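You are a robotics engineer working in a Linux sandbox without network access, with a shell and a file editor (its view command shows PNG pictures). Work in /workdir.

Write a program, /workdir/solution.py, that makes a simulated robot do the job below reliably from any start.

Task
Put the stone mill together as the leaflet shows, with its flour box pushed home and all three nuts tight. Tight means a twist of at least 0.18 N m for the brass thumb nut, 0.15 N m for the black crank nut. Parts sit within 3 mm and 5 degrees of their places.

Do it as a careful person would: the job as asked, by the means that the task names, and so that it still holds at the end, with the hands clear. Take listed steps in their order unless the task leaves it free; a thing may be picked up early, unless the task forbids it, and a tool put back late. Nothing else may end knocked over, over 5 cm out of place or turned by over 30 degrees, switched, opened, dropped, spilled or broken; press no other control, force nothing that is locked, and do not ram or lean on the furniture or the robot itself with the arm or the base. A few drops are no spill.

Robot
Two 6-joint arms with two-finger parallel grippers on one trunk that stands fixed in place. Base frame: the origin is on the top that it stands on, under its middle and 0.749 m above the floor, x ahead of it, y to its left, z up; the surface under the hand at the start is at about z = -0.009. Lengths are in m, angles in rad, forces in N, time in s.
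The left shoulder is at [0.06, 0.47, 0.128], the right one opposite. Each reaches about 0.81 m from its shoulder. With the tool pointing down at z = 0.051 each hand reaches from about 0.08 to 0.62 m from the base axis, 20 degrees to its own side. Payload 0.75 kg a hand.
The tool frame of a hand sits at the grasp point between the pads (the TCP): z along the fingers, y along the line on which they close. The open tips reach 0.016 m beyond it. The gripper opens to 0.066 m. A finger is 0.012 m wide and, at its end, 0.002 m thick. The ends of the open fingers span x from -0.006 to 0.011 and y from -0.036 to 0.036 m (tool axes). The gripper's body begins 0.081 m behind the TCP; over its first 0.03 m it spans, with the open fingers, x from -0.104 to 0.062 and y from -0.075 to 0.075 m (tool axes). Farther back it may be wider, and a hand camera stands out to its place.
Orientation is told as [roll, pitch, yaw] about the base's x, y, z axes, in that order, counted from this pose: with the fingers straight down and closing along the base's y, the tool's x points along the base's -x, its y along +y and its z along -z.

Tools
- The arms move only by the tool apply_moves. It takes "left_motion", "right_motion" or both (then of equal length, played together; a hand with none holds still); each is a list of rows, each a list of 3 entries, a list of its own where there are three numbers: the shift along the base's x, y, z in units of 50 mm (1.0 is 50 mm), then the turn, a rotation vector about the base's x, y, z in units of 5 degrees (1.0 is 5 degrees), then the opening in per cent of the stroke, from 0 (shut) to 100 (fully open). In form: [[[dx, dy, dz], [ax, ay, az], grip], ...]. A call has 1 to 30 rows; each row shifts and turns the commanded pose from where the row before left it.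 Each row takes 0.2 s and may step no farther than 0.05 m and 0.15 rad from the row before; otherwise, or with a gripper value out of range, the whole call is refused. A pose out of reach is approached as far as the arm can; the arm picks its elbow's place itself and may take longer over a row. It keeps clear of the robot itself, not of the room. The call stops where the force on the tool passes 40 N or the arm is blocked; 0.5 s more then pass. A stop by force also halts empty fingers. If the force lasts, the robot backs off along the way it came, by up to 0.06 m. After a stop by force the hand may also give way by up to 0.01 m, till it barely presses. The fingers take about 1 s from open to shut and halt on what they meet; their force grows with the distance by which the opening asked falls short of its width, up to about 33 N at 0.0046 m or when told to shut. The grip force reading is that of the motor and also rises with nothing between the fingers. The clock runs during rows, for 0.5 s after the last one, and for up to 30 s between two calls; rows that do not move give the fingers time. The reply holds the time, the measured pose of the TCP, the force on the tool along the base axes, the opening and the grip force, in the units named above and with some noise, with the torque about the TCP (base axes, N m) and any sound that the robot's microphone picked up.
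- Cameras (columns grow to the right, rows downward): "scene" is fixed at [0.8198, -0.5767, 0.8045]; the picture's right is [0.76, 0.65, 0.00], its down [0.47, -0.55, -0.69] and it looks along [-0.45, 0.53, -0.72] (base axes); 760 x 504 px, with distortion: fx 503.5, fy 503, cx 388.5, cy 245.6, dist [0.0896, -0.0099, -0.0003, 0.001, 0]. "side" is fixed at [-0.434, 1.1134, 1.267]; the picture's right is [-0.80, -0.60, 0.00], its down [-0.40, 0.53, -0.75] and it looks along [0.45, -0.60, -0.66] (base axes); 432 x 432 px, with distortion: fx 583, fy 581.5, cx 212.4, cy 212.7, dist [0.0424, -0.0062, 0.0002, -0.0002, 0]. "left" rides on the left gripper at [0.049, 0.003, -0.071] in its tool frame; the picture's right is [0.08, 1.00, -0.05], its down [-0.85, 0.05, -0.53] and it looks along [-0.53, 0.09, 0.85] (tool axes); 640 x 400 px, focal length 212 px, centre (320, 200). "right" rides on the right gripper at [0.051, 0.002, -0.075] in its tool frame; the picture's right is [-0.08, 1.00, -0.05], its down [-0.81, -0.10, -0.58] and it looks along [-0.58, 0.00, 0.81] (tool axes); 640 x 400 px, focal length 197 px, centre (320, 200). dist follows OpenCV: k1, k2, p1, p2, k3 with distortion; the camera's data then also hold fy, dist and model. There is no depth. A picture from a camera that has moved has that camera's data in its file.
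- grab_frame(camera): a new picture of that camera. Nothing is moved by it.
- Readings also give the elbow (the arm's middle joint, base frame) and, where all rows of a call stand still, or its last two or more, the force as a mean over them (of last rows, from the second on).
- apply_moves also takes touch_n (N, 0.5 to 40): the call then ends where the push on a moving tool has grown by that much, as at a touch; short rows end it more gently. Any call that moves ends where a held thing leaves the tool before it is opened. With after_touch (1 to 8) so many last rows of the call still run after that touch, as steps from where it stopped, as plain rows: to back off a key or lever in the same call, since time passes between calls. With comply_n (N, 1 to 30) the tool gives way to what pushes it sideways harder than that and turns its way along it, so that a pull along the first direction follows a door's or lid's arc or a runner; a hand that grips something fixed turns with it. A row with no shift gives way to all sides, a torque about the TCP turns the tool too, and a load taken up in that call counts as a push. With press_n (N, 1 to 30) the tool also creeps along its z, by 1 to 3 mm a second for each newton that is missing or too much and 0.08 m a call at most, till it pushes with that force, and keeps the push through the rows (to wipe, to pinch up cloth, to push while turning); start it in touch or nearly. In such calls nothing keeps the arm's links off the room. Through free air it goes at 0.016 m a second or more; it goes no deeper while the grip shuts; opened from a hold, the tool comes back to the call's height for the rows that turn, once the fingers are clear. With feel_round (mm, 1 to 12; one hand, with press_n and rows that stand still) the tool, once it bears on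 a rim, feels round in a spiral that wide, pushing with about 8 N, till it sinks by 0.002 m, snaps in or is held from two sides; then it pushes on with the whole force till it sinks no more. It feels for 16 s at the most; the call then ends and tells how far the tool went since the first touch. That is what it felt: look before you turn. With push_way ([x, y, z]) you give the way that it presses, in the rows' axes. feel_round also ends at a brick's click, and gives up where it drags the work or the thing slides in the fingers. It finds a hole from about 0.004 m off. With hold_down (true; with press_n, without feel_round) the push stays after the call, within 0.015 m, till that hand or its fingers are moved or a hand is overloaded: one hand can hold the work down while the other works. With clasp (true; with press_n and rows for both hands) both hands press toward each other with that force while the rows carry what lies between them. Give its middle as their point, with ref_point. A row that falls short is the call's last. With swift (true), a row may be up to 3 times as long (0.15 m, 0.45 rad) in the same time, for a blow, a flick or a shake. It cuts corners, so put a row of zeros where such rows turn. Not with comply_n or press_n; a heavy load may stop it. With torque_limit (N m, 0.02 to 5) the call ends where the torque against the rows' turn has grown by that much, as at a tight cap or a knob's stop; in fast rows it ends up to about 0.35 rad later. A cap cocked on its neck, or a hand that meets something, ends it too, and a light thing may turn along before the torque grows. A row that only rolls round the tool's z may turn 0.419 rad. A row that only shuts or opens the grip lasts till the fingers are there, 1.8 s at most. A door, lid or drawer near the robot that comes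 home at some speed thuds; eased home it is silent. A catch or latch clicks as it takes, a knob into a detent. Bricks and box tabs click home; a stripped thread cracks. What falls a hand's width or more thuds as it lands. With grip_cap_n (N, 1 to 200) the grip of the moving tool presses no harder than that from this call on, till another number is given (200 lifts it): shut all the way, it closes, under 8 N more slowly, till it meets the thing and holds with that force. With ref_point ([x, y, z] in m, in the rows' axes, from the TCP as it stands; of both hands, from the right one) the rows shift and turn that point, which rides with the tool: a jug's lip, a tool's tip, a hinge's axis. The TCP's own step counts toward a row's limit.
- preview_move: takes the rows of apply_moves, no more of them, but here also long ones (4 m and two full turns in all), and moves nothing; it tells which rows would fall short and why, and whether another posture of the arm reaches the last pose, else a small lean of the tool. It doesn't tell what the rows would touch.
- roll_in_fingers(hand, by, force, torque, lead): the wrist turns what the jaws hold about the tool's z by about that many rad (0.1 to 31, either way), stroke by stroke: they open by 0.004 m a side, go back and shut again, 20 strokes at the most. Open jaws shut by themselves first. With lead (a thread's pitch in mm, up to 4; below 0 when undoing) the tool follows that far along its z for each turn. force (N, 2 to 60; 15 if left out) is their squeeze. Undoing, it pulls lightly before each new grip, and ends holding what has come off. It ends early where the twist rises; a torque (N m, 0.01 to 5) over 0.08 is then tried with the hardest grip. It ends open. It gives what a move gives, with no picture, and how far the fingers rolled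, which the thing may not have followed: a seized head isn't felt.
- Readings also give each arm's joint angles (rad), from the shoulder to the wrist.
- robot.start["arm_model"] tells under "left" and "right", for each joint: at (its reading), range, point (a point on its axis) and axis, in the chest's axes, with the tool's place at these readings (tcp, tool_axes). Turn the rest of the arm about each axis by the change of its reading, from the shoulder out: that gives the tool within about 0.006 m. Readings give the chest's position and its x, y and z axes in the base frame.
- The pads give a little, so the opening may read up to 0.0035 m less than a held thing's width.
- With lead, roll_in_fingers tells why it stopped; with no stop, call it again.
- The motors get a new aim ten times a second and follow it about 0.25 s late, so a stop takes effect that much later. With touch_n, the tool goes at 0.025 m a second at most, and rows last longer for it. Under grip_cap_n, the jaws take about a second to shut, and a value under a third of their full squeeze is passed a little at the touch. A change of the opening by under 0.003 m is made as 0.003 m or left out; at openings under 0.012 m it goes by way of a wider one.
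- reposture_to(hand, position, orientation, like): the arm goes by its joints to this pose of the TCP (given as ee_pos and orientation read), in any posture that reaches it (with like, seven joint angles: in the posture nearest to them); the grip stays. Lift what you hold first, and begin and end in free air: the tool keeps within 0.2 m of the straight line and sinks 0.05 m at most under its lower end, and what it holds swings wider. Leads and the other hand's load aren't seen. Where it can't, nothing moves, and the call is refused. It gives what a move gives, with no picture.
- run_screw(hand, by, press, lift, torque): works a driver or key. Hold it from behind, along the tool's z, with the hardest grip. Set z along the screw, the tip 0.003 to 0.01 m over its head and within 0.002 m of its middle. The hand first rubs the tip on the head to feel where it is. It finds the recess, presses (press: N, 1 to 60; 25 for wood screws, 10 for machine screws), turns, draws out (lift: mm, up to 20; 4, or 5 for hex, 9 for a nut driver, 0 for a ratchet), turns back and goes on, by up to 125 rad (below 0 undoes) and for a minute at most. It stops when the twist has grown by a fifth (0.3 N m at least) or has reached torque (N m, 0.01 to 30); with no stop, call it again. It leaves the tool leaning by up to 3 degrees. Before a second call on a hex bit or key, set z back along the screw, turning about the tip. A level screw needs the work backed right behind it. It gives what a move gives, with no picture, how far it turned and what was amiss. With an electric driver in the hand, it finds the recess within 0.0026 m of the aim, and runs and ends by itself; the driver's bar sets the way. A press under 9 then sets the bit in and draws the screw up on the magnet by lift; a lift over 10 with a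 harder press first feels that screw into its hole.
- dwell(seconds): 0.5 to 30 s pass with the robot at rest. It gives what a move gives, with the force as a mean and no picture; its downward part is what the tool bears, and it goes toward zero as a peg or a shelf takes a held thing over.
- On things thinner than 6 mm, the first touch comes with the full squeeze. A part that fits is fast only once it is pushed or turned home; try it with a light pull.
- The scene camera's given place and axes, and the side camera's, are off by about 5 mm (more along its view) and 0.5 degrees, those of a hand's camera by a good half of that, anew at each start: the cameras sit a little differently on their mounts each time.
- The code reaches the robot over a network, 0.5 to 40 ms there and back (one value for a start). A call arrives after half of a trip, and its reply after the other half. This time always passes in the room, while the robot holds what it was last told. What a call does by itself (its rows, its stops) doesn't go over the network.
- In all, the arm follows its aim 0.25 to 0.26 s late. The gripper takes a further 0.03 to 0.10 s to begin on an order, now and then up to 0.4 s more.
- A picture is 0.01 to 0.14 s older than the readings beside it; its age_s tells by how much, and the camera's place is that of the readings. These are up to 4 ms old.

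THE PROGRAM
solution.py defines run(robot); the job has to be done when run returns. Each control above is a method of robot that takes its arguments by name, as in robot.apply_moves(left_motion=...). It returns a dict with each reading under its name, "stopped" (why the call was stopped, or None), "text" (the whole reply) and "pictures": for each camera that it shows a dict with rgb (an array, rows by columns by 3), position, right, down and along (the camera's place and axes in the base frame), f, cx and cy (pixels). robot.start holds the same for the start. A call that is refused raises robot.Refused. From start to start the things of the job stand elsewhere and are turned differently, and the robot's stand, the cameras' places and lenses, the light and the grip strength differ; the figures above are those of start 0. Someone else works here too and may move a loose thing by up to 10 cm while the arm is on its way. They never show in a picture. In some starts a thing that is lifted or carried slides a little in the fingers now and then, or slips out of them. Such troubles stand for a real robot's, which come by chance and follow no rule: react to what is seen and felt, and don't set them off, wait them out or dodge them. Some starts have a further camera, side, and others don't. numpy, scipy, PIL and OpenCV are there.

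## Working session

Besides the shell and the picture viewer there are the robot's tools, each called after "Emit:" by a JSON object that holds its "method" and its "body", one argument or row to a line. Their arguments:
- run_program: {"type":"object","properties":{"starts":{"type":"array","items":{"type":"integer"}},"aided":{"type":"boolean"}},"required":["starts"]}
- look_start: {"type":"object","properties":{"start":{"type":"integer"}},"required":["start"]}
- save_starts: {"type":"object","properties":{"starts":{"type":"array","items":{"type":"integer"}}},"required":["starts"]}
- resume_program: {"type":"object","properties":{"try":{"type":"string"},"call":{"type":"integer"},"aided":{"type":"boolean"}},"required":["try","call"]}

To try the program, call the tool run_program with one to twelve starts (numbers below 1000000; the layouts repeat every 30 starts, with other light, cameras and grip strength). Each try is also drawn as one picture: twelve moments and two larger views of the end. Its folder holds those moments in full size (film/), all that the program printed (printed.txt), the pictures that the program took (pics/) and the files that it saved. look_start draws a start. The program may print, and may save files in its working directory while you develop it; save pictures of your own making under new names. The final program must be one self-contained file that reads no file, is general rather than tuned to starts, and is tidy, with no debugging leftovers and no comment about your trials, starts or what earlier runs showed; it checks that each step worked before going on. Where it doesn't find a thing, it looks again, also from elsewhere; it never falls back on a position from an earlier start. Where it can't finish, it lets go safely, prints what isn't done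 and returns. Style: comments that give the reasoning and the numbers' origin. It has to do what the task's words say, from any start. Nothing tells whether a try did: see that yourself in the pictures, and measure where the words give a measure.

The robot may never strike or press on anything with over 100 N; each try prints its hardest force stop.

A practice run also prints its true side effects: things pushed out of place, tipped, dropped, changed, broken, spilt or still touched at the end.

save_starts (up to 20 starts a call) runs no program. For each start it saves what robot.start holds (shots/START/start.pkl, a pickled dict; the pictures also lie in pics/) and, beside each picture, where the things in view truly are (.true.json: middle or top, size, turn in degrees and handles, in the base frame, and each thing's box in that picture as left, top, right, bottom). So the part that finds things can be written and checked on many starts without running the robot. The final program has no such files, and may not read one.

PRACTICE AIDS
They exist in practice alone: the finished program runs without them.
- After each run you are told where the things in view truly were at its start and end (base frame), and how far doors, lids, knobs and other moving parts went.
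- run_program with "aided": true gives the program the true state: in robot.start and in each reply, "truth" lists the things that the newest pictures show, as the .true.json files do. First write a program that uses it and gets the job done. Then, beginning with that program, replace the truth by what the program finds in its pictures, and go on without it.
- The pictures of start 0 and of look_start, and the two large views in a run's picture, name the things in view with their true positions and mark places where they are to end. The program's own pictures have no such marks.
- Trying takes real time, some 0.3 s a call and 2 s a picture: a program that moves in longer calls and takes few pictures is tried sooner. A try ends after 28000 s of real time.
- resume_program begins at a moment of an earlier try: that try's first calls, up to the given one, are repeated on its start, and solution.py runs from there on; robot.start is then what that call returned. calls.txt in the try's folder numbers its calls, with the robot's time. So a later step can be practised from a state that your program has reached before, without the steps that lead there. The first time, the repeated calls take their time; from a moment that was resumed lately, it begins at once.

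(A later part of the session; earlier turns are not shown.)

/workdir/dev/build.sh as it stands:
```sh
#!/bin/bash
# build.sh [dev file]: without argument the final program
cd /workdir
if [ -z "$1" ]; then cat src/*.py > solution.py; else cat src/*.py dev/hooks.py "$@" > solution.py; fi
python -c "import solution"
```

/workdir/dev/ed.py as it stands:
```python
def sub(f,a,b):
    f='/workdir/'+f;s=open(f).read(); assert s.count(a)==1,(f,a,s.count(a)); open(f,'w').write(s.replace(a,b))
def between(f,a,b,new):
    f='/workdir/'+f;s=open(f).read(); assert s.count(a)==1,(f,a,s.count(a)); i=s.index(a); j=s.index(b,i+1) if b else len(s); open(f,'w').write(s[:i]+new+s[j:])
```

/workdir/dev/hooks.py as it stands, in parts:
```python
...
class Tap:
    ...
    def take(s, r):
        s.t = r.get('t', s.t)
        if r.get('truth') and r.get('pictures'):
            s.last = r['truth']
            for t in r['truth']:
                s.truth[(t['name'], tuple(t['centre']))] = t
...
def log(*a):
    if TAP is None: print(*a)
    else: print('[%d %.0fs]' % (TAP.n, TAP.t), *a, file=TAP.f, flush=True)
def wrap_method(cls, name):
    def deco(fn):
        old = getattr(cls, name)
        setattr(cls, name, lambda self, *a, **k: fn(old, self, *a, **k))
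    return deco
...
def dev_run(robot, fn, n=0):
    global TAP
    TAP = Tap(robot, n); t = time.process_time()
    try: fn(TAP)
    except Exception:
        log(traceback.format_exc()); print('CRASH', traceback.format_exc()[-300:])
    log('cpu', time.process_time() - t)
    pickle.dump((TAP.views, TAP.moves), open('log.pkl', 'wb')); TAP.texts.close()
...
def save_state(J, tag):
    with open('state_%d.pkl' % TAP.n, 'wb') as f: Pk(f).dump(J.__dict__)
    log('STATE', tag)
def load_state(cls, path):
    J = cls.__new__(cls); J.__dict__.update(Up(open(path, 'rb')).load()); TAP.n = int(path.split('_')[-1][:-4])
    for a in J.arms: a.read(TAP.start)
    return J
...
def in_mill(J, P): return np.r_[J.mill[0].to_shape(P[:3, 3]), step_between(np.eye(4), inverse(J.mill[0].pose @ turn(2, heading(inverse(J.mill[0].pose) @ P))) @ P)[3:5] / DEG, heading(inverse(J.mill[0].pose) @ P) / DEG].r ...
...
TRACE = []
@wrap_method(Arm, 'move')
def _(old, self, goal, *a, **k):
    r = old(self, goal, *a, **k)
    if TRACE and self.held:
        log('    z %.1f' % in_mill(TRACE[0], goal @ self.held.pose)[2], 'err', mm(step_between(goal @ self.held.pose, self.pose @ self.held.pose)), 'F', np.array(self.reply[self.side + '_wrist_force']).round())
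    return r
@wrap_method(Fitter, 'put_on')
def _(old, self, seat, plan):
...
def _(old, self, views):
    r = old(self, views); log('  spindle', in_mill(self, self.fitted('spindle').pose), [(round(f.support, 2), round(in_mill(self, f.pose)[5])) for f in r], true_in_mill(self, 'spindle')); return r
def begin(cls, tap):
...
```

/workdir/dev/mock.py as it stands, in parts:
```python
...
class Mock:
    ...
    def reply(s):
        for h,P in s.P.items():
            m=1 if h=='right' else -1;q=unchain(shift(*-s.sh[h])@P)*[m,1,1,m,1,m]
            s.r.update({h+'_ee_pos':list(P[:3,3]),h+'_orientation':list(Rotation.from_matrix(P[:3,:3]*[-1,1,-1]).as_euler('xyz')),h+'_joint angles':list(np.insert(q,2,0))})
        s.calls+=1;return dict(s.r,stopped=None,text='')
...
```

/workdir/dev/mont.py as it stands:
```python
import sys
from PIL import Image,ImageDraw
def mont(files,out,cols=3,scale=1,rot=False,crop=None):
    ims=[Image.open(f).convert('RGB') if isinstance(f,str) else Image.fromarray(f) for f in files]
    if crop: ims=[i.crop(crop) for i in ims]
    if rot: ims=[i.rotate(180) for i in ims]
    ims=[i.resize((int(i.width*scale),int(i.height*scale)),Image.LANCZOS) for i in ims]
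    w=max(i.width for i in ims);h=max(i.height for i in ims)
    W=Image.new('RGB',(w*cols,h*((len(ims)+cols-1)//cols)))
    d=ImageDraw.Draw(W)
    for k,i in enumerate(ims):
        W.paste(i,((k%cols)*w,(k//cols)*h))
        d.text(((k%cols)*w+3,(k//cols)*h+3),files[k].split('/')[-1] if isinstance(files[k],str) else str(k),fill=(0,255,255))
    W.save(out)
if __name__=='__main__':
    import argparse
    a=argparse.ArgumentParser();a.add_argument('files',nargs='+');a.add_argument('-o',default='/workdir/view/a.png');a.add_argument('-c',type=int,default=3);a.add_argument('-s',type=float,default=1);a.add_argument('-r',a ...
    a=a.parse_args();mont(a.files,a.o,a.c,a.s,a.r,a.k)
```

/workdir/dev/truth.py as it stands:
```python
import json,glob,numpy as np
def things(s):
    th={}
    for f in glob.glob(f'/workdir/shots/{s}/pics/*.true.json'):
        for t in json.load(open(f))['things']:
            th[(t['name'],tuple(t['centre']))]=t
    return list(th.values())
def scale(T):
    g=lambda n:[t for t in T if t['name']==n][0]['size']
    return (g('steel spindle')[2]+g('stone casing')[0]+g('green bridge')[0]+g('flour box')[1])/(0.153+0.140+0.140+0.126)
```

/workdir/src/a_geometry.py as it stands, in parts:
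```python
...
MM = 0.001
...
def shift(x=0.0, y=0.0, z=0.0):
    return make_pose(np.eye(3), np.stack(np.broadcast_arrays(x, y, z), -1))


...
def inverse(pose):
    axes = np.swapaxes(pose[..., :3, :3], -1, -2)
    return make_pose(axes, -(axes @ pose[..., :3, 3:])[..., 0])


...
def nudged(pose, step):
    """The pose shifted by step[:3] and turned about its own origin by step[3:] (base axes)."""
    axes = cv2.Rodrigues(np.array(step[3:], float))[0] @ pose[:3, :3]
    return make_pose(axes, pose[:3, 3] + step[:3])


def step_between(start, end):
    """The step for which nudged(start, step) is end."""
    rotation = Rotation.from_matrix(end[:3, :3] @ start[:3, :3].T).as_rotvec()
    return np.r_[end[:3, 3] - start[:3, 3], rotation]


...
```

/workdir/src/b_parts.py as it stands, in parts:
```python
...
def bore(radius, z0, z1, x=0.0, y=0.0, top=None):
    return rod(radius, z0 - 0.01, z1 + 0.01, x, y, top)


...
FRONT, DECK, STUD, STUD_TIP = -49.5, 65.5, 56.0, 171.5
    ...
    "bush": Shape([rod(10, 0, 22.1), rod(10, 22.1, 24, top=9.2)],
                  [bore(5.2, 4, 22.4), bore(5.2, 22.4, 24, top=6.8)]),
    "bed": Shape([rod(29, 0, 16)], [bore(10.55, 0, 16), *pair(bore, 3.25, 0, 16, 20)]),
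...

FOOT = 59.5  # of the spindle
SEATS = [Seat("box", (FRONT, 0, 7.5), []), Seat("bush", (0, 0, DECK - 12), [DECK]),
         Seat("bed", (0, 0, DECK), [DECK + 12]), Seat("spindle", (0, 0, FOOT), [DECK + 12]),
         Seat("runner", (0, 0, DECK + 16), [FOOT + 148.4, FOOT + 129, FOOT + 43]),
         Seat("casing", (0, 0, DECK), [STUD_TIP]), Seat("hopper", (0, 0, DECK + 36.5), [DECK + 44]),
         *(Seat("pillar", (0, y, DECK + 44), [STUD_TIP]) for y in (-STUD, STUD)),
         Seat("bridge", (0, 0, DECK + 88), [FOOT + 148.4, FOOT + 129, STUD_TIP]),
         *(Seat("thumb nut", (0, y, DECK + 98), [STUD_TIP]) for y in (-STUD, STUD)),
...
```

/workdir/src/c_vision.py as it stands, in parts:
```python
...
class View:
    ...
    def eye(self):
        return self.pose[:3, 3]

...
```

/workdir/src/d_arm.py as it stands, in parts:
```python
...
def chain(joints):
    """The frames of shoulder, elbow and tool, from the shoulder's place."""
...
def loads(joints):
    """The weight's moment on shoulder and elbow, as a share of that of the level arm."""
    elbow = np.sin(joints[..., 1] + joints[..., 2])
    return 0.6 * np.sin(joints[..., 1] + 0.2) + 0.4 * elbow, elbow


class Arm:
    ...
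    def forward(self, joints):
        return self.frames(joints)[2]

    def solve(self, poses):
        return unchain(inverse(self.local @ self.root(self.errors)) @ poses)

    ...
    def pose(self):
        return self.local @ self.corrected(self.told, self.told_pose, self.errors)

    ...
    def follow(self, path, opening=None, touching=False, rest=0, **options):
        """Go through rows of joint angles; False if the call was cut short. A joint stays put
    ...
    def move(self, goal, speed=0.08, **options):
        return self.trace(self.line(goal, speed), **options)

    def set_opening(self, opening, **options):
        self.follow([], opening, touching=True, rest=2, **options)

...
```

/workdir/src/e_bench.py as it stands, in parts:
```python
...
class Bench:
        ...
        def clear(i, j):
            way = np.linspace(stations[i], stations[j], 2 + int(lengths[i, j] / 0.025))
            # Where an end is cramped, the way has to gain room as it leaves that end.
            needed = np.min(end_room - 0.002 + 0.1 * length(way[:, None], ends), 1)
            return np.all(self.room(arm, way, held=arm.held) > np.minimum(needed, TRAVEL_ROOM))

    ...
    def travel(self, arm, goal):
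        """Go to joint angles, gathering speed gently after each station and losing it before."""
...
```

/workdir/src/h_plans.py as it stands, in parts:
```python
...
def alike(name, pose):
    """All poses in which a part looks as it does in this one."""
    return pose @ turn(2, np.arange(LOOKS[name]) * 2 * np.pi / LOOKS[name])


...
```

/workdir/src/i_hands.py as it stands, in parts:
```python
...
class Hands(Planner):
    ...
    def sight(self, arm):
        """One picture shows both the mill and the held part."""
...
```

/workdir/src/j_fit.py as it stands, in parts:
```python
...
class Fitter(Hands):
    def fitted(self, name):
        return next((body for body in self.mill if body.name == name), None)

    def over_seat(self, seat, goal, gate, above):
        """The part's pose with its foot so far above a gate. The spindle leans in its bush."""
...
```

```bash
cd /workdir && ls runs/018_start5/ov | tail -40 | tr '\n' ' '; awk '/===== bridge/,/DONE bridge/' runs/018_start9/out.log | cut -c1-130 | grep -v anchor | head -48; grep "  spindle" runs/018_start{2,9,5}/out.log | cut -c14-200
```

```text
0280hold.jpg 0286done.jpg 0291done.jpg 0297spot.jpg 0299spot.jpg 0306hold.jpg 0310hold.jpg 0312hold.jpg 0317hold.jpg 0323done.jpg 0327done.jpg 0331spot.jpg 0333spot.jpg 0339hold.jpg 0342hold.jpg 0344hold.jpg 0350hold.jpg 0356hold.jpg 0362hold.jpg 0367done.jpg 0371done.jpg 0375spot.jpg 0377spot.jpg 0383hold.jpg 0386hold.jpg 0388hold.jpg 0395hold.jpg 0400done.jpg 0403done.jpg 0407spot.jpg 0409spot.jpg 0423hold.jpg 0426hold.jpg 0428hold.jpg 0432hold.jpg 0437hold.jpg 0443hold.jpg 0449hold.jpg 0455done.jpg 0459done.jpg [389 650s] ===== bridge 2.9995490951474952 left 160.0
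[393 660s]   spot bridge sup 0.86 n 350 [ 5.2 -0.4  0.6  0.1 -0.   0.1] z 0.6
[394 661s]   settle 1 [-0.8 -0.3 -1.7  0.4  0.   0.1]
[395 661s]   spot bridge sup 0.80 n 311 [-0.  -0.  -0.1  0.   0.   0.1] z 0.5
[396 662s]   settle 1 [-0.7  0.2 -0.1  0.   0.2 -0. ]
[397 663s]   settle 1 [ 0.6 -0.1  0.8  0.   0.3  0. ]
[398 664s]   settle 1 [ 0.5 -0.2  0.4  0.   0.3  0. ]
[401 667s]   hold sup 0.83 n 293 [-0.   0.   0.1 -0.  -0.1 -0.3] w 25.8
[404 673s]   hold sup 0.87 n 289 [ 0.  -0.   0.   0.1 -0.1 -0.1] w 25.8
[405 674s]     z 220.7 err [ 0.9  1.6  1.   0.1 -0.3  0.2] F [ 3. -2.  8.]
[406 674s]   hold sup 0.87 n 290 [ 0.  -0.  -0.   0.3  0.  -0.1] w 25.8
[407 675s]     z 215.4 err [ 0.6  1.1  0.2  0.2 -0.3 -0. ] F [ 3. -1.  6.]
[408 676s]     z 212.2 err [ 0.5  0.7 -1.   0.1 -0.2  0.1] F [ 3. -2.  6.]
[409 677s]     z 209.5 err [ 0.7  0.6 -1.   0.1 -0.3  0.3] F [ 2. -2.  6.]
[410 678s]     z 202.6 err [ 0.2 -0.7 -1.4  0.1  0.1 -0.1] F [ 2. -2.  5.]
[411 678s]   hold sup 0.86 n 290 [-0.  -0.  -0.   0.1  0.  -0.1] w 25.8
[412 679s]     z 196.0 err [ 0.9 -0.  -0.   0.3  0.1 -0. ] F [ 14. -12.   4.]
[413 680s]     z 192.8 err [ 0.1 -0.4  2.6 -0.  -0.2 -0.2] F [ 14. -12.   6.]
[414 680s]     z 190.1 err [ 0.2 -1.6  5.1 -0.6 -0.4  0. ] F [10. -8. 14.]
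[415 682s]     z 183.2 err [ 0.5 -2.6 10.5 -1.4 -1.1 -0. ] F [ 4. -5. 16.]
[416 682s]     z 201.3 err [-0.  -0.1 -1.4  0.3  0.2  0. ] F [-12.  11.  -8.]
[417 682s]   hold sup 0.75 n 302 [ 0.1 -0.  -0.7  0.2  9.  -0.3] w 25.8
[418 684s]     z 196.0 err [-0.3  0.4 -1.   0.3 -0.1  0. ] F [ 13. -11.   4.]
[419 685s]     z 192.8 err [-0.4  0.7 -1.4  0.  -0.1 -0. ] F [ 5. -4.  5.]
[420 686s]     z 190.1 err [-0.1  0.6  0.3  0.1  0.  -0.1] F [-7.  6. -1.]
[421 687s]     z 183.2 err [-0.4  0.   0.1 -0.1 -0.1 -0.1] F [ 2. -2.  7.]
[422 687s]   hold sup 0.74 n 294 [ 0.  -0.1 -0.1  0.4  0.2 -0.2] w 25.8
[423 688s]     z 179.0 err [ 0.3  0.3 -0.4  0.1 -0.1  0.1] F [ 3. -3.  5.]
[424 689s]     z 175.8 err [-0.1  0.9 -0.6  0.1 -0.2 -0. ] F [ 2. -3.  6.]
[425 690s]     z 173.1 err [ 0.   0.7  0.8 -0.  -0.2  0. ] F [ 2. -2.  7.]
[426 691s]     z 166.2 err [ 0.3  0.2  3.3 -0.3 -0.   0.1] F [ 2. -1.  9.]
[427 692s]     z 184.3 err [-0.6  0.8 -0.1  0.2  0.1 -0.1] F [ -0.   1. -10.]
[428 692s]   hold sup 0.71 n 291 [ 0.  -0.  -0.1  0.3 -0.1 -0.1] w 25.8
[429 693s]     z 179.0 err [ 0.6  0.7  1.1 -0.  -0.2  0.1] F [ 14. -10.   3.]
[430 694s]     z 175.8 err [-0.9  0.5 -0.5 -0.1 -0.  -0.2] F [ 1. -1.  4.]
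[431 694s]     z 173.1 err [ 0.1 -0.1  0.3  0.  -0.1  0.1] F [ 3. -2.  5.]
[432 695s]     z 166.2 err [ 0.9  0.1  3.  -0.2 -0.   0.1] F [-3.  4.  9.]
[433 696s]     z 184.3 err [ 0.3  0.3 -0.9  0.2  0.1 -0.1] F [ -1.   1. -11.]
[434 696s]   hold sup 0.73 n 289 [ 0.1 -0.  -0.1  0.3 -0.4  0. ] w 25.8
[435 698s]     z 179.0 err [ 1.2  0.2  0.  -0.   0.1  0.2] F [ 3. -2.  6.]
[436 698s]     z 175.8 err [-0.2 -0.5 -0.5  0.  -0.  -0.1] F [ 7. -6.  5.]
[437 699s]     z 173.1 err [-0.3 -0.4 -0.4 -0.1 -0.1 -0.3] F [ 6. -6.  4.]
[438 700s]     z 166.2 err [ 1.6 -0.7  3.4 -0.3 -0.4  0.4] F [ 7. -3. 13.]
[439 701s]     z 184.3 err [ 0.3 -0.4 -2.9  0.4  0.1  0.1] F [ -2.   0. -10.]
[440 701s]   hold sup 0.73 n 290 [ 0.1  0.  -0.  -0.1 -0.2  0.1] w 25.8
[441 702s]     z 179.0 err [ 0.2 -0.5 -0.7  0.1 -0.2 -0.1] F [ 13. -12.   4.]
[442 703s]     z 175.8 err [ 0.2 -0.3  1.3  0.  -0.2 -0.2] F [ 7. -8.  4.]
[443 704s]     z 173.1 err [ 0.5 -0.1  1.3 -0.2 -0.1  0.1] F [ 2. -3.  6.]
t2/out.log:[206 418s]   spindle [  0.1   0.1  57.1   0.1  -0.1 179.6] [(np.float64(0.66), 180), (np.float64(0.66), 178), (np.float64(0.66), -178), (np.float64(0.66), 178), (np.float64(0.5
t2/out.log:[262 494s]   spindle [  0.    0.2  56.7   0.2  -0.1 178.9] [(np.float64(0.65), 179), (np.float64(0.64), 177), (np.float64(0.64), -177), (np.float64(0.62), 175), (np.float64(0.6
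t2/out.log:[298 554s]   spindle [   0.     0.3   56.3    0.6   -0.3 -179.9] [(np.float64(0.77), -180), (np.float64(0.74), 175), (np.float64(0.74), -176), (np.float64(0.71), 147), (np.floa
t2/out.log:[333 603s]   spindle [   0.1    0.2   55.8    0.1    0.1 -178.2] [(np.float64(0.69), -178), (np.float64(0.69), 167), (np.float64(0.68), -169), (np.float64(0.65), 153), (np.floa
t2/out.log:[373 667s]   spindle [  0.1   0.2  55.8   0.1  -0.1 179.2] [(np.float64(0.69), 179), (np.float64(0.69), 177), (np.float64(0.7), -180), (np.float64(0.67), 173), (np.float64(0.62
t2/out.log:[417 725s]   spindle [  0.1   0.2  56.2  -0.2   0.1 179.6] [(np.float64(0.64), 180), (np.float64(0.64), 175), (np.float64(0.62), -177), (np.float64(0.58), 154), (np.float64(0.5
t2/out.log:[486 802s]   spindle [   0.2    0.2   56.     0.     0.6 -177.7] [(np.float64(0.64), -178), (np.float64(0.64), 175), (np.float64(0.63), -171), (np.float64(0.56), 157), (np.floa
t9/out.log:[201 384s]   spindle [  0.1   0.4  56.8  -0.1  -0.2 -90.2] [(np.float64(0.71), -90), (np.float64(0.71), -92), (np.float64(0.71), -89), (np.float64(0.61), -114), (np.float64(0.6
t9/out.log:[246 443s]   spindle [  0.3   0.2  56.3  -0.3   0.2 -91.3] [(np.float64(0.73), -91), (np.float64(0.74), -93), (np.float64(0.72), -88), (np.float64(0.72), -96), (np.float64(0.69
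t9/out.log:[283 502s]   spindle [  0.5   0.3  56.5  -0.1   1.  -92.1] [(np.float64(0.66), -92), (np.float64(0.66), -95), (np.float64(0.67), -78), (np.float64(0.63), -120), (np.float64(0.6
t9/out.log:[320 556s]   spindle [  0.5   0.3  55.6   0.1  -0.3 -92.6] [(np.float64(0.67), -93), (np.float64(0.64), -97), (np.float64(0.67), -87), (np.float64(0.59), -110), (np.float64(0.6
t9/out.log:[354 602s]   spindle [  0.5   0.2  54.   -0.5  -0.1 -90.8] [(np.float64(0.56), -91), (np.float64(0.57), -104), (np.float64(0.56), -85), (np.float64(0.55), -123), (np.float64(0.
t9/out.log:[389 650s]   spindle [  0.6   0.3  54.5  -0.    0.1 -90.8] [(np.float64(0.7), -91), (np.float64(0.69), -93), (np.float64(0.68), -88), (np.float64(0.62), -119), (np.float64(0.66
t5/out.log:[204 407s]   spindle [ 0.3  0.1 57.2  0.1  0.2 90.2] [(np.float64(0.69), 90), (np.float64(0.67), 89), (np.float64(0.68), 91), (np.float64(0.65), 86), (np.float64(0.6), 120), (n
t5/out.log:[252 470s]   spindle [ 0.2  0.2 56.4 -0.1  0.7 92. ] [(np.float64(0.76), 92), (np.float64(0.75), 90), (np.float64(0.76), 95), (np.float64(0.72), 85), (np.float64(0.71), 107), (
t5/out.log:[291 539s]   spindle [ 0.2 -0.  59.1 -0.1  1.1 71.2] [(np.float64(0.29), 75), (np.float64(0.32), 71), (np.float64(0.27), 100), (np.float64(0.28), 62), (np.float64(0.25), 124), 
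t5/out.log:[327 600s]   spindle [ 0.1 -0.1 55.9 -0.2  0.9 90.8] [(np.float64(0.62), 80), (np.float64(0.59), 56), (np.float64(0.66), 91), (np.float64(0.59), 42), (np.float64(0.66), 95), (n
t5/out.log:[371 658s]   spindle [-0.1  0.1 56.2  0.2  1.7 91.6] [(np.float64(0.67), 92), (np.float64(0.66), 90), (np.float64(0.68), 92), (np.float64(0.63), 76), (np.float64(0.68), 93), (n
t5/out.log:[403 704s]   spindle [-0.1  0.1 56.2  0.   0.8 91.1] [(np.float64(0.68), 91), (np.float64(0.68), 82), (np.float64(0.64), 102), (np.float64(0.62), 63), (np.float64(0.65), 120), 
t5/out.log:[459 765s]   spindle [-0.1  0.2 55.4  0.1  0.3 87.4] [(np.float64(0.59), 87), (np.float64(0.58), 84), (np.float64(0.56), 94), (np.float64(0.56), 80), (np.float64(0.53), 98), (n
```

```bash
cd /workdir && ls runs/018_start9/ov | tail -14 | tr '\n' ' '; grep -E "put |z 166" runs/018_start9/out.log | tail -9 | cut -c1-140; python dev/mont.py runs/018_start9/ov/{0411,0422,0428}hold.jpg runs/018_start5/ov/{0274hold,0280hold,0455done}.jpg runs/018_start15/ov/0222spot.jpg runs/018_start2/ov/0486done.jpg -c 4
cat > dev/stiff.py <<'E'
from lib import *
X=[]
for r in glob.glob('runs/018_*/log.pkl'):
    V,M=pickle.load(open(r,'rb'))
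    for m in M:
        q=m['q1'];P=chain(q)[2];J=np.array([step_between(P,chain(q+1e-5*e)[2])/1e-5 for e in np.eye(6)])
        X.append(np.r_[J@np.r_[m['F'],m['T']],m['l1'],loads(q),m['side']=='left'])
X=np.array(X)
for j in range(6):
    A=np.c_[X[:,6+j],X[:,12:14],np.ones(len(X))];w=np.ones(len(X))
    for _ in range(10):
        B=np.c_[X[:,j],X[:,12:14],np.ones(len(X))]
        c=np.linalg.lstsq(B*w[:,None],X[:,6+j]*w,rcond=None)[0];e=B@c-X[:,6+j];w=1/np.sqrt(1+(e/np.median(abs(e))/2)**2)
    print(j,'K %.1f'%(-1/c[0]),c[1:]*1000,'res mrad %.2f'%(np.median(abs(e))*1480),'tau pct',np.percentile(X[:,j],[2,15,50,85,98]))
E
python dev/stiff.py
```

```text
0395spot.jpg 0401hold.jpg 0404hold.jpg 0406hold.jpg 0411hold.jpg 0417hold.jpg 0422hold.jpg 0428hold.jpg 0434hold.jpg 0440hold.jpg 0446hold.jpg 0452hold.jpg 0458hold.jpg 0464hold.jpg [426 691s]     z 166.2 err [ 0.3  0.2  3.3 -0.3 -0.   0.1] F [ 2. -1.  9.]
[432 695s]     z 166.2 err [ 0.9  0.1  3.  -0.2 -0.   0.1] F [-3.  4.  9.]
[438 700s]     z 166.2 err [ 1.6 -0.7  3.4 -0.3 -0.4  0.4] F [ 7. -3. 13.]
[444 705s]     z 166.2 err [ 1.2 -1.1  3.7 -0.5 -0.3  0.5] F [ 7. -4. 12.]
[450 710s]     z 166.2 err [ 0.7  0.4  2.5 -0.3 -0.5  0.3] F [ 2. -1.  7.]
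[456 714s]     z 166.2 err [ 1.4 -0.8  3.4 -0.4 -0.2  0.2] F [ 8. -5. 14.]
[462 719s]     z 166.2 err [-0.5  0.5  2.4 -0.1 -0.1 -0. ] F [ 2. -3.  6.]
[468 724s]     z 166.2 err [ 0.2  0.1  3.6 -0.3 -0.3  0. ] F [ 3. -2. 10.]
[469 725s]   put [   0.5    0.5  184.1   -0.1    0.1 -179.8] [([-2.7, -0.5, 184.5], 90, 1)]
0 K 1959.8 [ 0.06  0.88 -0.91] res mrad 2.76 tau pct [-2.62 -0.63 -0.01  0.68  2.22]
1 K 244.8 [ -8.89 -28.31  16.18] res mrad 9.48 tau pct [-6.48 -2.75 -1.55  1.76  4.44]
2 K 465.2 [  1.59 -12.46   5.46] res mrad 4.48 tau pct [-6.88 -4.53 -2.57  3.64  6.83]
3 K -252.0 [ 1.17 -4.08  2.98] res mrad 5.43 tau pct [-0.94 -0.44 -0.03  0.44  0.91]
4 K -1166.9 [ 0.79 -2.65 -0.95] res mrad 5.32 tau pct [-5.18 -2.29 -0.51  1.62  5.33]
5 K 142.3 [-0.88  6.04 -5.07] res mrad 5.37 tau pct [-0.1  -0.05  0.    0.05  0.1 ]
```

View /workdir/view/a.png

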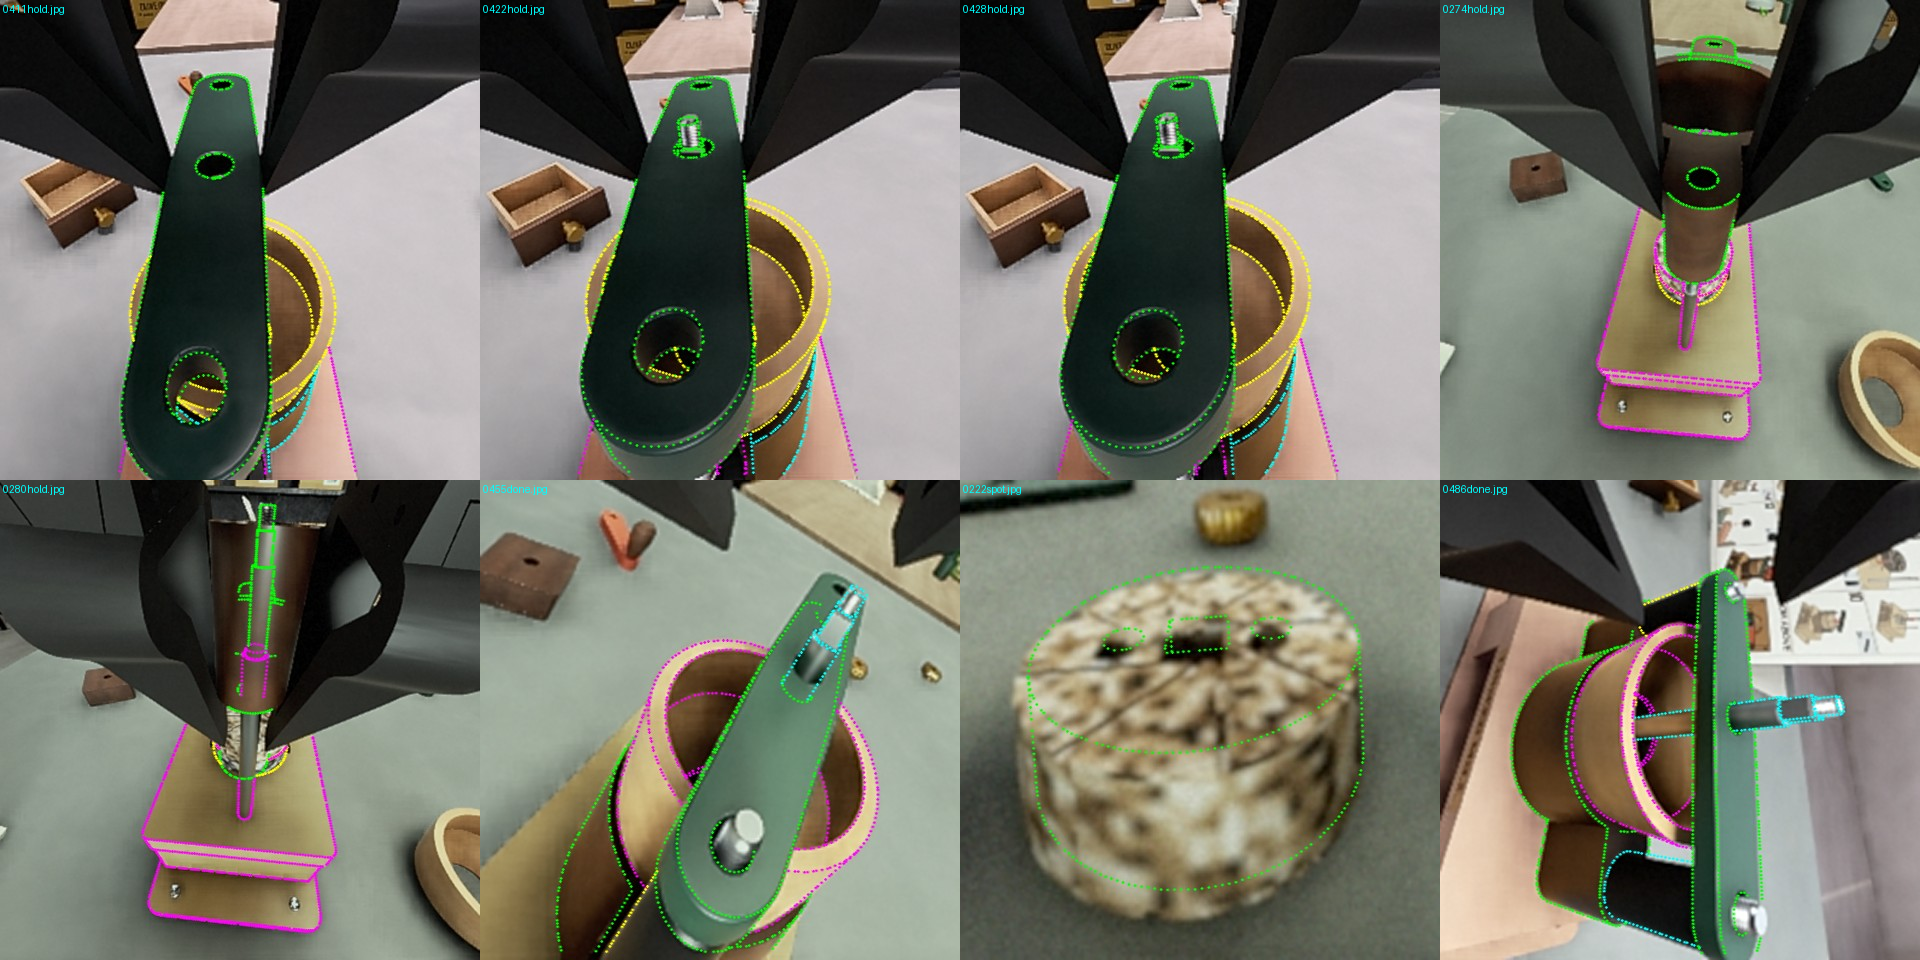

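```bash
cd /workdir && awk '/===== bridge/,/DONE bridge/' runs/018_start2/out.log | cut -c1-100 | grep -v anchor | grep -E "hold|z 166|z 183|z 15|z 14|z 190"; cat runs/018_start*/texts.log | grep -o "\['.*" | sed 's/[0-9.]\+/N/g' | sort | uniq -c | sort -rn | cut -c1-220 | head; for s in 2 9; do awk '/===== casing/,/DONE casing/' runs/018_start$s/out.log | grep -E " z [0-9.]+ err|put" | tail -4| cut -c1-100; done;  awk '/===== runner/,/DONE runner/' runs/018_start2/out.log | grep -E " z [0-9.]+ err|put|hold"| cut -c1-100
```

```text
[431 743s]   hold sup 0.77 n 305 [-0.4 -0.   0.3  0.1 -0.2 -0.2] w 26.6
[435 752s]   hold sup 0.79 n 307 [ 0.1  0.   0.3 -0.6 -0.   0.2] w 26.6
[437 753s]   hold sup 0.78 n 309 [ 0.  -0.   0.   0.3 -0.  -0. ] w 26.6
[442 757s]   hold sup 0.79 n 307 [-0.  -0.1 -0.1  0.   0.1  0.1] w 26.6
[445 760s]     z 190.1 err [ 0.3 -0.6  0.9 -0.1 -0.2  0.1] F [2. 5. 7.]
[446 761s]     z 183.3 err [-0.2 -0.2  0.2  0.1  0.   0.1] F [2. 3. 7.]
[447 761s]   hold sup 0.79 n 292 [-0.   0.  -0.1  0.   0.   0. ] w 26.6
[451 765s]     z 166.3 err [-0.  -0.   3.5  0.4 -0.3 -0.1] F [ 9.  7. 15.]
[452 766s]     z 183.9 err [ 0.  -0.   0.3  0.1  0.   0.1] F [-12. -14.  -8.]
[453 766s]   hold sup 0.79 n 295 [ 0.1  0.1  0.2 -0.1 -0.1  0. ] w 26.6
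[457 770s]     z 166.3 err [ 0.6  0.8  3.3  0.3 -0.1 -0. ] F [ 4.  7. 16.]
[458 770s]     z 183.9 err [ 0.3 -0.2 -2.6 -0.1  0.1 -0.1] F [ -2.  -0. -10.]
[459 770s]   hold sup 0.78 n 291 [ 0.   0.  -0.1 -0.2  0.2  0.1] w 26.6
[462 773s]     z 166.3 err [ 0.3 -0.2  3.4  0.2 -0.3 -0.1] F [11. 15.  6.]
[463 774s]     z 183.9 err [-0.3 -0.  -1.9 -0.1  0.2 -0.1] F [-11. -14.  -9.]
[464 774s]   hold sup 0.77 n 293 [-0.  -0.  -0.   0.2 -0.1 -0. ] w 26.6
[468 778s]     z 166.3 err [ 0.4 -0.1  3.5  0.4 -0.2 -0.1] F [-1. -3.  9.]
[469 779s]     z 183.9 err [-0.1 -0.4 -0.7 -0.1  0.2 -0. ] F [  1.  -2. -10.]
[470 779s]   hold sup 0.77 n 295 [-0.  -0.1 -0.1 -0.2  0.3  0.2] w 26.6
[474 783s]     z 166.3 err [ 0.4 -0.3 -1.1 -0.   0.2  0.2] F [3. 2. 6.]
[475 784s]     z 157.6 err [-0.5  0.1 -0.8 -0.   0.1  0.1] F [2. 2. 7.]
[476 785s]     z 149.4 err [-0.4 -0.1  3.7  0.2 -0.   0. ] F [ 4.  3. 19.]
[477 785s]   hold sup 0.77 n 245 [-0.1  0.2 -0.2 -0.3 -0.5 -0.2] w 26.6
      1 ['stopped in row N (right hand): the held thing left the tool; the commanded pose is now the measured one']
[286 530s]     z 166.3 err [ 0.4  0.7 -1.1  0.3 -0.   0.2] F [ 1. -3.  5.]
[287 534s]     z 69.6 err [ 0.9  0.3  0.5 -0.1 -0.1 -0.1] F [ 1. -1.  7.]
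[288 535s]     z 61.4 err [-0.  -0.4  3.5 -0.3  0.  -0.2] F [0. 2. 7.]
[289 535s]   put [-0.  -0.4 65.6 -0.5  0.  -0. ] [([3.0, 0.8, 67.0], -89, 0)]
[269 476s]     z 166.2 err [-0.   0.8 -1.4 -0.1  0.   0.2] F [ 5. -6.  6.]
[270 479s]     z 69.8 err [-0.3 -0.3  2.3 -0.2 -0.1  0. ] F [ 3. -2.  6.]
[271 480s]     z 61.2 err [-0.1 -0.5  3.7 -0.3 -0.2  0.1] F [ 4. -4. 12.]
[272 480s]   put [ 0.   0.4 65.9 -0.1  0.3  0.4] [([-3.8, -0.5, 67.1], -89, 0)]
[221 440s]   hold sup 0.75 n 303 [ 0.1 -0.1  0.2  0.2  0.1 -0.4] w 55.1
[225 450s]   hold sup 0.78 n 304 [-0.1 -0.1  0.1  0.2 -0.2 -0.1] w 55.1
[226 451s]     z 220.3 err [ 0.3 -0.3 -0.3 -0.2 -0.3  0.1] F [13. 14.  7.]
[227 451s]   hold sup 0.78 n 304 [-0.1  0.   0.1 -0.1 -0.2 -0.1] w 55.1
[228 452s]     z 215.1 err [-0.  -0.2 -1.7  0.1  0.   0. ] F [8. 9. 6.]
[229 453s]     z 212.0 err [ 0.8 -0.4  0.5 -0.  -0.1 -0.2] F [5. 4. 7.]
[230 454s]     z 209.5 err [-0.   0.3  1.  -0.  -0.1 -0.1] F [4. 4. 7.]
[231 455s]     z 202.7 err [ 0.1 -0.1  0.6  0.  -0.3  0.4] F [4. 4. 6.]
[232 455s]   hold sup 0.76 n 304 [-0.   0.  -0.1 -0.  -0.   0.1] w 55.1
[233 456s]     z 195.7 err [-0.2 -0.1  1.4  0.1 -0.  -0. ] F [4. 4. 7.]
[234 457s]     z 192.6 err [-0.4 -0.3  1.8  0.1 -0.  -0.2] F [3. 2. 6.]
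[235 458s]     z 190.1 err [-0.1 -0.3  0.7  0.  -0.1  0.1] F [3. 2. 7.]
[236 459s]     z 183.3 err [ 0.5  1.   2.5  0.4 -0.3  0.2] F [ 4.  4. 11.]
[237 460s]     z 200.9 err [-0.4 -0.3 -1.6 -0.2  0.2  0.1] F [ -2.  -1. -11.]
[238 460s]   hold sup 0.76 n 305 [-0.   0.   0.  -0.1 -0.1  0. ] w 55.1
[239 461s]     z 195.7 err [ 0.5  0.2 -0.7 -0.1 -0.1 -0. ] F [13. 14.  5.]
[240 462s]     z 192.6 err [ 0.3  0.   0.2 -0.1 -0.1  0.1] F [13. 14.  4.]
[241 462s]     z 190.1 err [ 0.  -0.1 -0.1 -0.1 -0.1  0.1] F [12. 14.  5.]
[242 464s]     z 183.3 err [-0.2 -0.2  1.1  0.3  0.   0.1] F [4. 4. 5.]
[243 465s]     z 114.9 err [ 0.1 -0.1  0.7  0.2 -0.  -0.1] F [2. 3. 6.]
[244 465s]   hold sup 0.68 n 213 [-0.  -0.1  0.2  0.1 -0.1 -0.6] w 55.1
[245 467s]     z 109.7 err [ 0.2 -0.6 -1.1 -0.2  0.1 -0.1] F [ 1. -1.  5.]
[246 467s]     z 106.6 err [ 0.4 -0.1  0.   0.1 -0.2  0.3] F [4. 3. 5.]
[247 468s]     z 104.1 err [-0.  -0.2  0.6  0.   0.1 -0.2] F [3. 1. 5.]
[248 469s]     z 97.3 err [-0.1  0.1  0.9 -0.  -0.1  0.3] F [3. 2. 6.]
[249 470s]     z 85.6 err [ 0.6  1.5  3.1  0.3 -0.2  0.3] F [ 7.  6. 14.]
[250 471s]     z 77.4 err [ 1.1  1.8 10.8  0.9 -0.5  0.1] F [ 3.  0. 23.]
[251 471s]   hold sup 0.68 n 129 [ 0.3 -0.1  0.   0.4  0.2 -0.2] w 55.1
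[251 471s]   put [  1.2   1.6  88.4  -0.8   1.  179.8] [([4.1, 2.9, 89.8], -180, 0)]
```

```bash
cd /workdir && python - <<'E'
import sys; sys.path.insert(0,'dev')
from ed import *
sub('src/d_arm.py','''    def set_opening(''','''    def wriggle(self, goal, point, radius, twist, rows=24):
        """Move to a pose while a point (tool frame) circles and twists about the vertical.
        Shoulder and elbow take no part in that: friction would make them jump as they turn back."""
        start, joints = self.pose, self.joints
        shares = np.arange(1, rows + 1) / rows
        path = self.solve(np.array([nudged(start, s * step_between(start, goal)) for s in shares]))
        here, *moved = self.forward(joints + 1e-4 * np.eye(7, 6, -1)) @ shift(*point)
        rates = np.transpose([step_between(here, pose) / 1e-4 for pose in moved]) * [1, 0, 0, 1, 1, 1]
        weights = np.diag([1, 1, 0.1, 0.02, 0.02, 0.1])
        phase = np.arange(rows) * 2 * np.pi / 6
        swell = np.sin(np.pi * shares) ** 0.5
        steps = np.outer(radius * np.cos(phase), np.eye(6)[0]) + np.outer(radius * np.sin(phase), np.eye(6)[1])
        steps[:, 5] = twist * np.sin(0.62 * phase)
        path += swell[:, None] * steps @ (np.linalg.pinv(weights @ rates) @ weights).T
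        return self.follow(path, touching=True)

    def set_opening(''')
sub('src/b_parts.py','FOOT = 59.5','FOOT = 56.5')
sub('src/b_parts.py','[bore(5.2, 4, 22.4)','[bore(5.2, 3, 22.4)')
sub('src/b_parts.py','[FOOT + 148.4, FOOT + 129, FOOT + 43]','[FOOT + 148.4, FOOT + 141, FOOT + 129, FOOT + 43]')
sub('src/b_parts.py','[FOOT + 148.4, FOOT + 129, STUD_TIP]','[FOOT + 148.4, FOOT + 141, FOOT + 129, STUD_TIP]')
sub('dev/hooks.py',"[(round(f.support, 2), round(in_mill(self, f.pose)[5])) for f in r]","' '.join('%.2f/%d' % (f.support, in_mill(self, f.pose)[5]) for f in r)")
sub('dev/hooks.py',"""@wrap_method(Arm, 'move')
def _(old, self, goal, *a, **k):""","""def traced(old, self, goal, *a, **k):""")
sub('dev/hooks.py',"""@wrap_method(Fitter, 'put_on')""","""wrap_method(Arm, 'move')(traced); wrap_method(Arm, 'wriggle')(traced)
@wrap_method(Fitter, 'put_on')""")
sub('dev/hooks.py',"log('    z %.1f' %","log('    ' + old.__name__[0] + ' z %.1f' %")
E
cat > dev/x_two.py <<'E'
def main(tap):
    J = load_state(Fitter, '/workdir/runs/018_start9/state_389.pkl'); seat = SEATS[9]
    J.fitted('spindle').pose = J.in_mill((0, 0, FOOT), -np.pi / 2)
    part = [b for b in J.loose if b.name == 'bridge'][0]
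    plan = J.plan(part, alike(seat.name, J.in_mill(seat.place, seat.yaw)), .08); arm = plan.arm
    J.take(part, plan)
    tool = lambda z: J.over_seat(seat, plan.goal, 160, (z - 160) * J.scale * MM) @ inverse(arm.held.pose)
    J.travel(arm, arm.solve(tool(235))); J.sight(arm); TRACE.append(J)
    arm.move(tool(215)); J.sight(arm); arm.move(tool(208), .03)
    arm.wriggle(tool(192), arm.held.pose[:3, 3], .0015, 0); arm.wriggle(tool(180), arm.held.pose[:3, 3], .0015, 0); J.sight(arm); save_state(J, 'threaded')
    TRACE.clear()
    for k in range(24):
        r, tw = [(.0007, 0), (.0012, 0), (.002, 0), (.0007, .012), (.0012, .012), (.002, .012)][k % 6]
        arm.move(tool(177), .03); arm.move(tool(173), .03); a = in_mill(J, arm.pose @ arm.held.pose)
        arm.wriggle(tool(164), arm.held.pose[:3, 3], r, tw); b = in_mill(J, arm.pose @ arm.held.pose)
        log('TRY', r, tw, a, b, arm.reply[arm.side + '_wrist_force'])
        arm.move(tool(183), .03, touching=True); J.sight(arm)
def run(robot): dev_run(robot, main)
E
dev/build.sh dev/x_two.py
```

```text
(no output)
```

Emit:
{"method": "resume_program", "body": {
  "try": "018_start9",
  "call": 389,
  "aided": true
}}

```text
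start 9: the program ran to its end; ended at 896 s after 147 calls; force stops 0; side effects: mill bridge is still touched; picture: runs/019_start9/film.png
truly, at the start (base frame, m): flour box middle [0.537, -0.044, 0.018], turned -131.0 degrees; brass bush middle [0.269, -0.05, 0.011], turned 40.0 degrees; grey bed stone middle [0.243, 0.338, 0.007], turned 28.0 degrees; steel spindle middle [0.414, -0.052, 0.073], turned -78.0 degrees; beige runner stone middle [0.205, 0.006, 0.008], turned 102.0 degrees; stone casing middle [0.51, 0.169, 0.02], turned -33.0 degrees; wooden hopper middle [0.186, 0.156, 0.02], turned 12.0 degrees; black pillar middle [0.301, 0.287, 0.02], turned 70.0 degrees; black pillar middle [0.087, 0.264, 0.02], turned 178.0 degrees; green bridge middle [0.206, -0.117, 0.004], turned 105.0 degrees; orange crank middle [0.453, -0.318, 0.024], turned 117.0 degrees; brass thumb nut middle [0.203, -0.229, 0.006], turned -21.0 degrees; brass thumb nut middle [0.108, -0.023, 0.006], turned 10.0 degrees; black crank nut middle [0.262, 0.466, 0.008], turned 48.0 degrees; spindle block middle [0.414, -0.052, 0.012], turned -74.0 degrees
truly, at the end (base frame, m): flour box middle [0.537, -0.044, 0.018], turned -131.0 degrees; brass bush middle [0.362, 0.134, 0.061], turned 64.0 degrees; grey bed stone middle [0.362, 0.134, 0.069], turned -89.0 degrees; steel spindle middle [0.362, 0.135, 0.123], turned -88.0 degrees; beige runner stone middle [0.362, 0.134, 0.085], turned -178.0 degrees; stone casing middle [0.362, 0.134, 0.082], turned -89.0 degrees; wooden hopper middle [0.362, 0.133, 0.116], turned 63.0 degrees; black pillar middle [0.361, 0.187, 0.123], turned 63.0 degrees; black pillar middle [0.362, 0.082, 0.123], turned 122.0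 degrees; green bridge middle [0.361, 0.136, 0.177], turned 91.0 degrees; orange crank middle [0.453, -0.318, 0.024], turned 117.0 degrees; brass thumb nut middle [0.203, -0.229, 0.006], turned -21.0 degrees; brass thumb nut middle [0.108, -0.023, 0.006], turned 10.0 degrees; black crank nut middle [0.262, 0.466, 0.008], turned 48.0 degrees; spindle block middle [0.414, -0.051, 0.012], turned -74.0 degrees; leaflet middle [0.517, 0.493, 0.128], turned -73.0 degrees
```

```bash
cd /workdir; grep -E "TRY| z [0-9.]+ err|STATE" runs/019_start9/out.log | cut -c1-150; grep hold runs/019_start9/out.log | cut -c12-70 | tail -24 | paste - - -
```

```text
[411 677s]     m z 215.0 err [-0.   1.1 -1.2  0.4  0.2 -0. ] F [ 4. -2.  6.]
[413 678s]     m z 208.0 err [-0.3  1.6 -0.5  0.1  0.4  0. ] F [ 3. -3.  7.]
[414 684s]     w z 192.0 err [-0.9  0.  -0.9  0.3  0.1 -0.1] F [ 3. -3.  6.]
[415 689s]     w z 180.0 err [-0.7  0.1 -2.4  0.2  0.1 -0.1] F [ 3. -4.  5.]
[416 689s] STATE threaded
[419 696s] TRY 0.0007 0 [  -0.4    0.6  172.9   -0.     0.  -180. ] [ -0.8   1.5 160.7  -0.2  -0.2 179.9] [3.5, -2.9, 4.4]
[424 705s] TRY 0.0012 0 [ -0.2   0.7 172.3  -0.1   0.  180. ] [ -1.1   1.6 162.4  -0.1  -0.1 180. ] [1.0, 0.8, 4.2]
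[429 714s] TRY 0.002 0 [ -0.9   0.7 172.7   0.1  -0.  179.8] [ -1.    1.1 161.4  -0.4  -0.2 179.9] [1.0, -1.5, 4.9]
[434 723s] TRY 0.0007 0.012 [   0.4    0.6  172.    -0.1   -0.1 -179.9] [ -0.7   0.4 161.9  -0.2  -0.1 179.7] [-1.3, 0.3, 2.9]
[439 732s] TRY 0.0012 0.012 [   1.5    0.1  172.1   -0.1   -0.1 -179.9] [ -0.8   1.3 161.   -0.5  -0.2 179.8] [3.3, -3.4, 2.0]
[444 740s] TRY 0.002 0.012 [  -0.6   -0.8  171.3   -0.     0.  -179.9] [   0.2   -2.8  170.8    0.9    0.4 -179.9] [5.4, -5.0, 17.8]
[449 749s] TRY 0.0007 0 [  -0.1    0.2  171.2    0.1   -0.1 -179.8] [ -0.8   0.9 166.   -0.    0.4 179.9] [1.1, 0.3, 4.5]
[454 757s] TRY 0.0012 0 [  -0.4   -1.1  172.5    0.1    0.3 -179.9] [   0.4   -3.   169.3    0.7    0.3 -179.9] [7.1, -7.0, 17.6]
[459 766s] TRY 0.002 0 [   0.8   -0.4  174.5    0.1    0.2 -179.8] [   1.2   -1.   169.9    0.6    0.2 -179.8] [5.7, -4.8, 13.8]
[464 774s] TRY 0.0007 0.012 [   0.2    0.2  173.2   -0.     0.2 -179.7] [   1.3   -0.   169.3    0.6    0.3 -179.7] [7.5, -5.2, 18.2]
[469 783s] TRY 0.0012 0.012 [  -0.5    0.5  172.     0.1   -0.1 -179.8] [   1.3   -0.1  168.8    0.5    0.5 -179.6] [7.7, -6.8, 18.4]
[474 791s] TRY 0.002 0.012 [ -0.8  -0.7 174.4  -0.1   0.1 179.9] [  1.1  -1.6 169.8   0.7   0.3 179.7] [6.0, -7.1, 18.5]
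[479 800s] TRY 0.0007 0 [ -0.7  -1.  173.2   0.2  -0.1 179.8] [  0.4   0.8 164.8  -0.2   0.3 179.9] [1.4, -1.2, 6.9]
[484 808s] TRY 0.0012 0 [  -0.4    0.2  170.5   -0.1   -0.3 -180. ] [ -1.    0.7 161.7  -0.1  -0.1 179.8] [15.2, -13.8, 3.4]
[489 817s] TRY 0.002 0 [   0.1    0.9  172.1   -0.1    0.  -179.9] [  0.5   0.7 161.7  -0.   -0.2 179.8] [3.8, -4.2, 5.4]
[494 826s] TRY 0.0007 0.012 [   0.    -0.   172.    -0.1    0.  -179.9] [ -0.1  -0.1 164.4   0.2   0.  179.8] [3.5, -5.1, 2.9]
[499 834s] TRY 0.0012 0.012 [ -1.1  -0.  171.8   0.   -0.1 179.8] [  0.   -0.1 166.2   0.1   0.1 179.7] [1.3, -3.2, 6.1]
[504 843s] TRY 0.002 0.012 [  0.1  -0.5 172.9   0.2   0.2 179.8] [  -0.9    0.5  162.9   -0.2   -0.1 -179.8] [1.2, -0.8, 2.9]
[509 851s] TRY 0.0007 0 [  -0.4   -0.   173.4    0.     0.  -179.9] [  -0.2   -0.2  162.4   -0.3   -0.1 -179.8] [4.2, -3.3, 5.6]
[514 860s] TRY 0.0012 0 [  -0.9   -0.3  172.3   -0.2   -0.1 -179.8] [  -1.2   -0.4  162.4   -0.2   -0.1 -179.9] [1.1, -0.5, 4.5]
[519 869s] TRY 0.002 0 [  -0.4   -0.1  171.7    0.1   -0.2 -179.9] [  -0.5    0.1  161.5   -0.3   -0.  -180. ] [-0.3, -0.8, 4.0]
[524 877s] TRY 0.0007 0.012 [  -0.3    0.8  172.1   -0.2   -0.1 -179.9] [  -0.1   -0.1  162.8   -0.2   -0.1 -179.9] [-2.3, 2.5, 2.2]
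[529 886s] TRY 0.0012 0.012 [   0.6    0.4  173.8   -0.1   -0.1 -179.9] [   1.1   -0.9  169.4    0.6    0.5 -179.7] [8.1, -7.5, 18.8]
[534 894s] TRY 0.002 0.012 [   0.2   -0.8  172.5    0.2    0.1 -179.9] [  -0.1   -1.   161.4   -0.1   -0.1 -180. ] [2.1, -2.7, 5.4]
  hold sup 0.83 n 280 [-0.  -0.  -0.1  0.4  0.1 -0.2] w 25.	  hold sup 0.84 n 278 [ 0.   0.   0.   0.1 -0.  -0. ] w 25.	  hold sup 0.84 n 279 [ 0.   0.  -0.  -0.1  0.   0.1] w 25.
  hold sup 0.85 n 284 [-0.1  0.   0.   0.  -1.3  0.1] w 25.	  hold sup 0.84 n 284 [-0.2 -0.   0.1 -0.1 -2.3 -0.2] w 25.	  hold sup 0.86 n 329 [ 0.4  0.1  1.  -0.1  0.   0.5] w 25.
  hold sup 0.84 n 287 [-0.2 -0.  -0.1  0.1 -2.2  0.3] w 25.	  hold sup 0.82 n 285 [-0.  -0.  -0.1  0.1 -0.1  0. ] w 25.	  hold sup 0.83 n 288 [-0.   0.1  0.2 -0.5 -0.2  0.1] w 25.
  hold sup 0.83 n 288 [-0.1  0.   0.1 -0.  -0.8 -0.2] w 25.	  hold sup 0.84 n 286 [ 0.1 -0.  -0.6 -0.2 -0.9 -0.2] w 25.	  hold sup 0.84 n 289 [-0.  -0.  -0.  -0.1  0.1  0. ] w 25.
  hold sup 0.85 n 283 [-0.1  0.  -0.  -0.1 -0.6  0.2] w 25.	  hold sup 0.84 n 287 [-0.  -0.   0.  -0.  -0.1  0.1] w 25.	  hold sup 0.84 n 283 [-0.   0.   0.   0.1 -0.6  0.1] w 25.
  hold sup 0.84 n 290 [ 0.  -0.1 -0.   0.4  0.  -0.1] w 25.	  hold sup 0.85 n 289 [-0.  0.  0. -0. -0.  0.] w 25.8	  hold sup 0.85 n 294 [-0.  -0.1 -0.   0.4 -0.8 -0. ] w 25.
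  hold sup 0.83 n 291 [-0.   0.  -0.1 -0.1  0.1  0. ] w 25.	  hold sup 0.85 n 339 [-0.   0.   0.1 -0.1 -0.4  0.1] w 25.	  hold sup 0.86 n 290 [ 0.  -0.1 -0.1  0.2 -0.2  0.1] w 25.
  hold sup 0.84 n 289 [-0.   0.   0.  -0.3  0.   0.1] w 25.	  hold sup 0.81 n 281 [-0.   0.1  0.2 -0.4 -0.5 -0.5] w 25.	  hold sup 0.84 n 279 [ 0.2 -0.  -0.2 -0.5  1.  -0. ] w 25.
```

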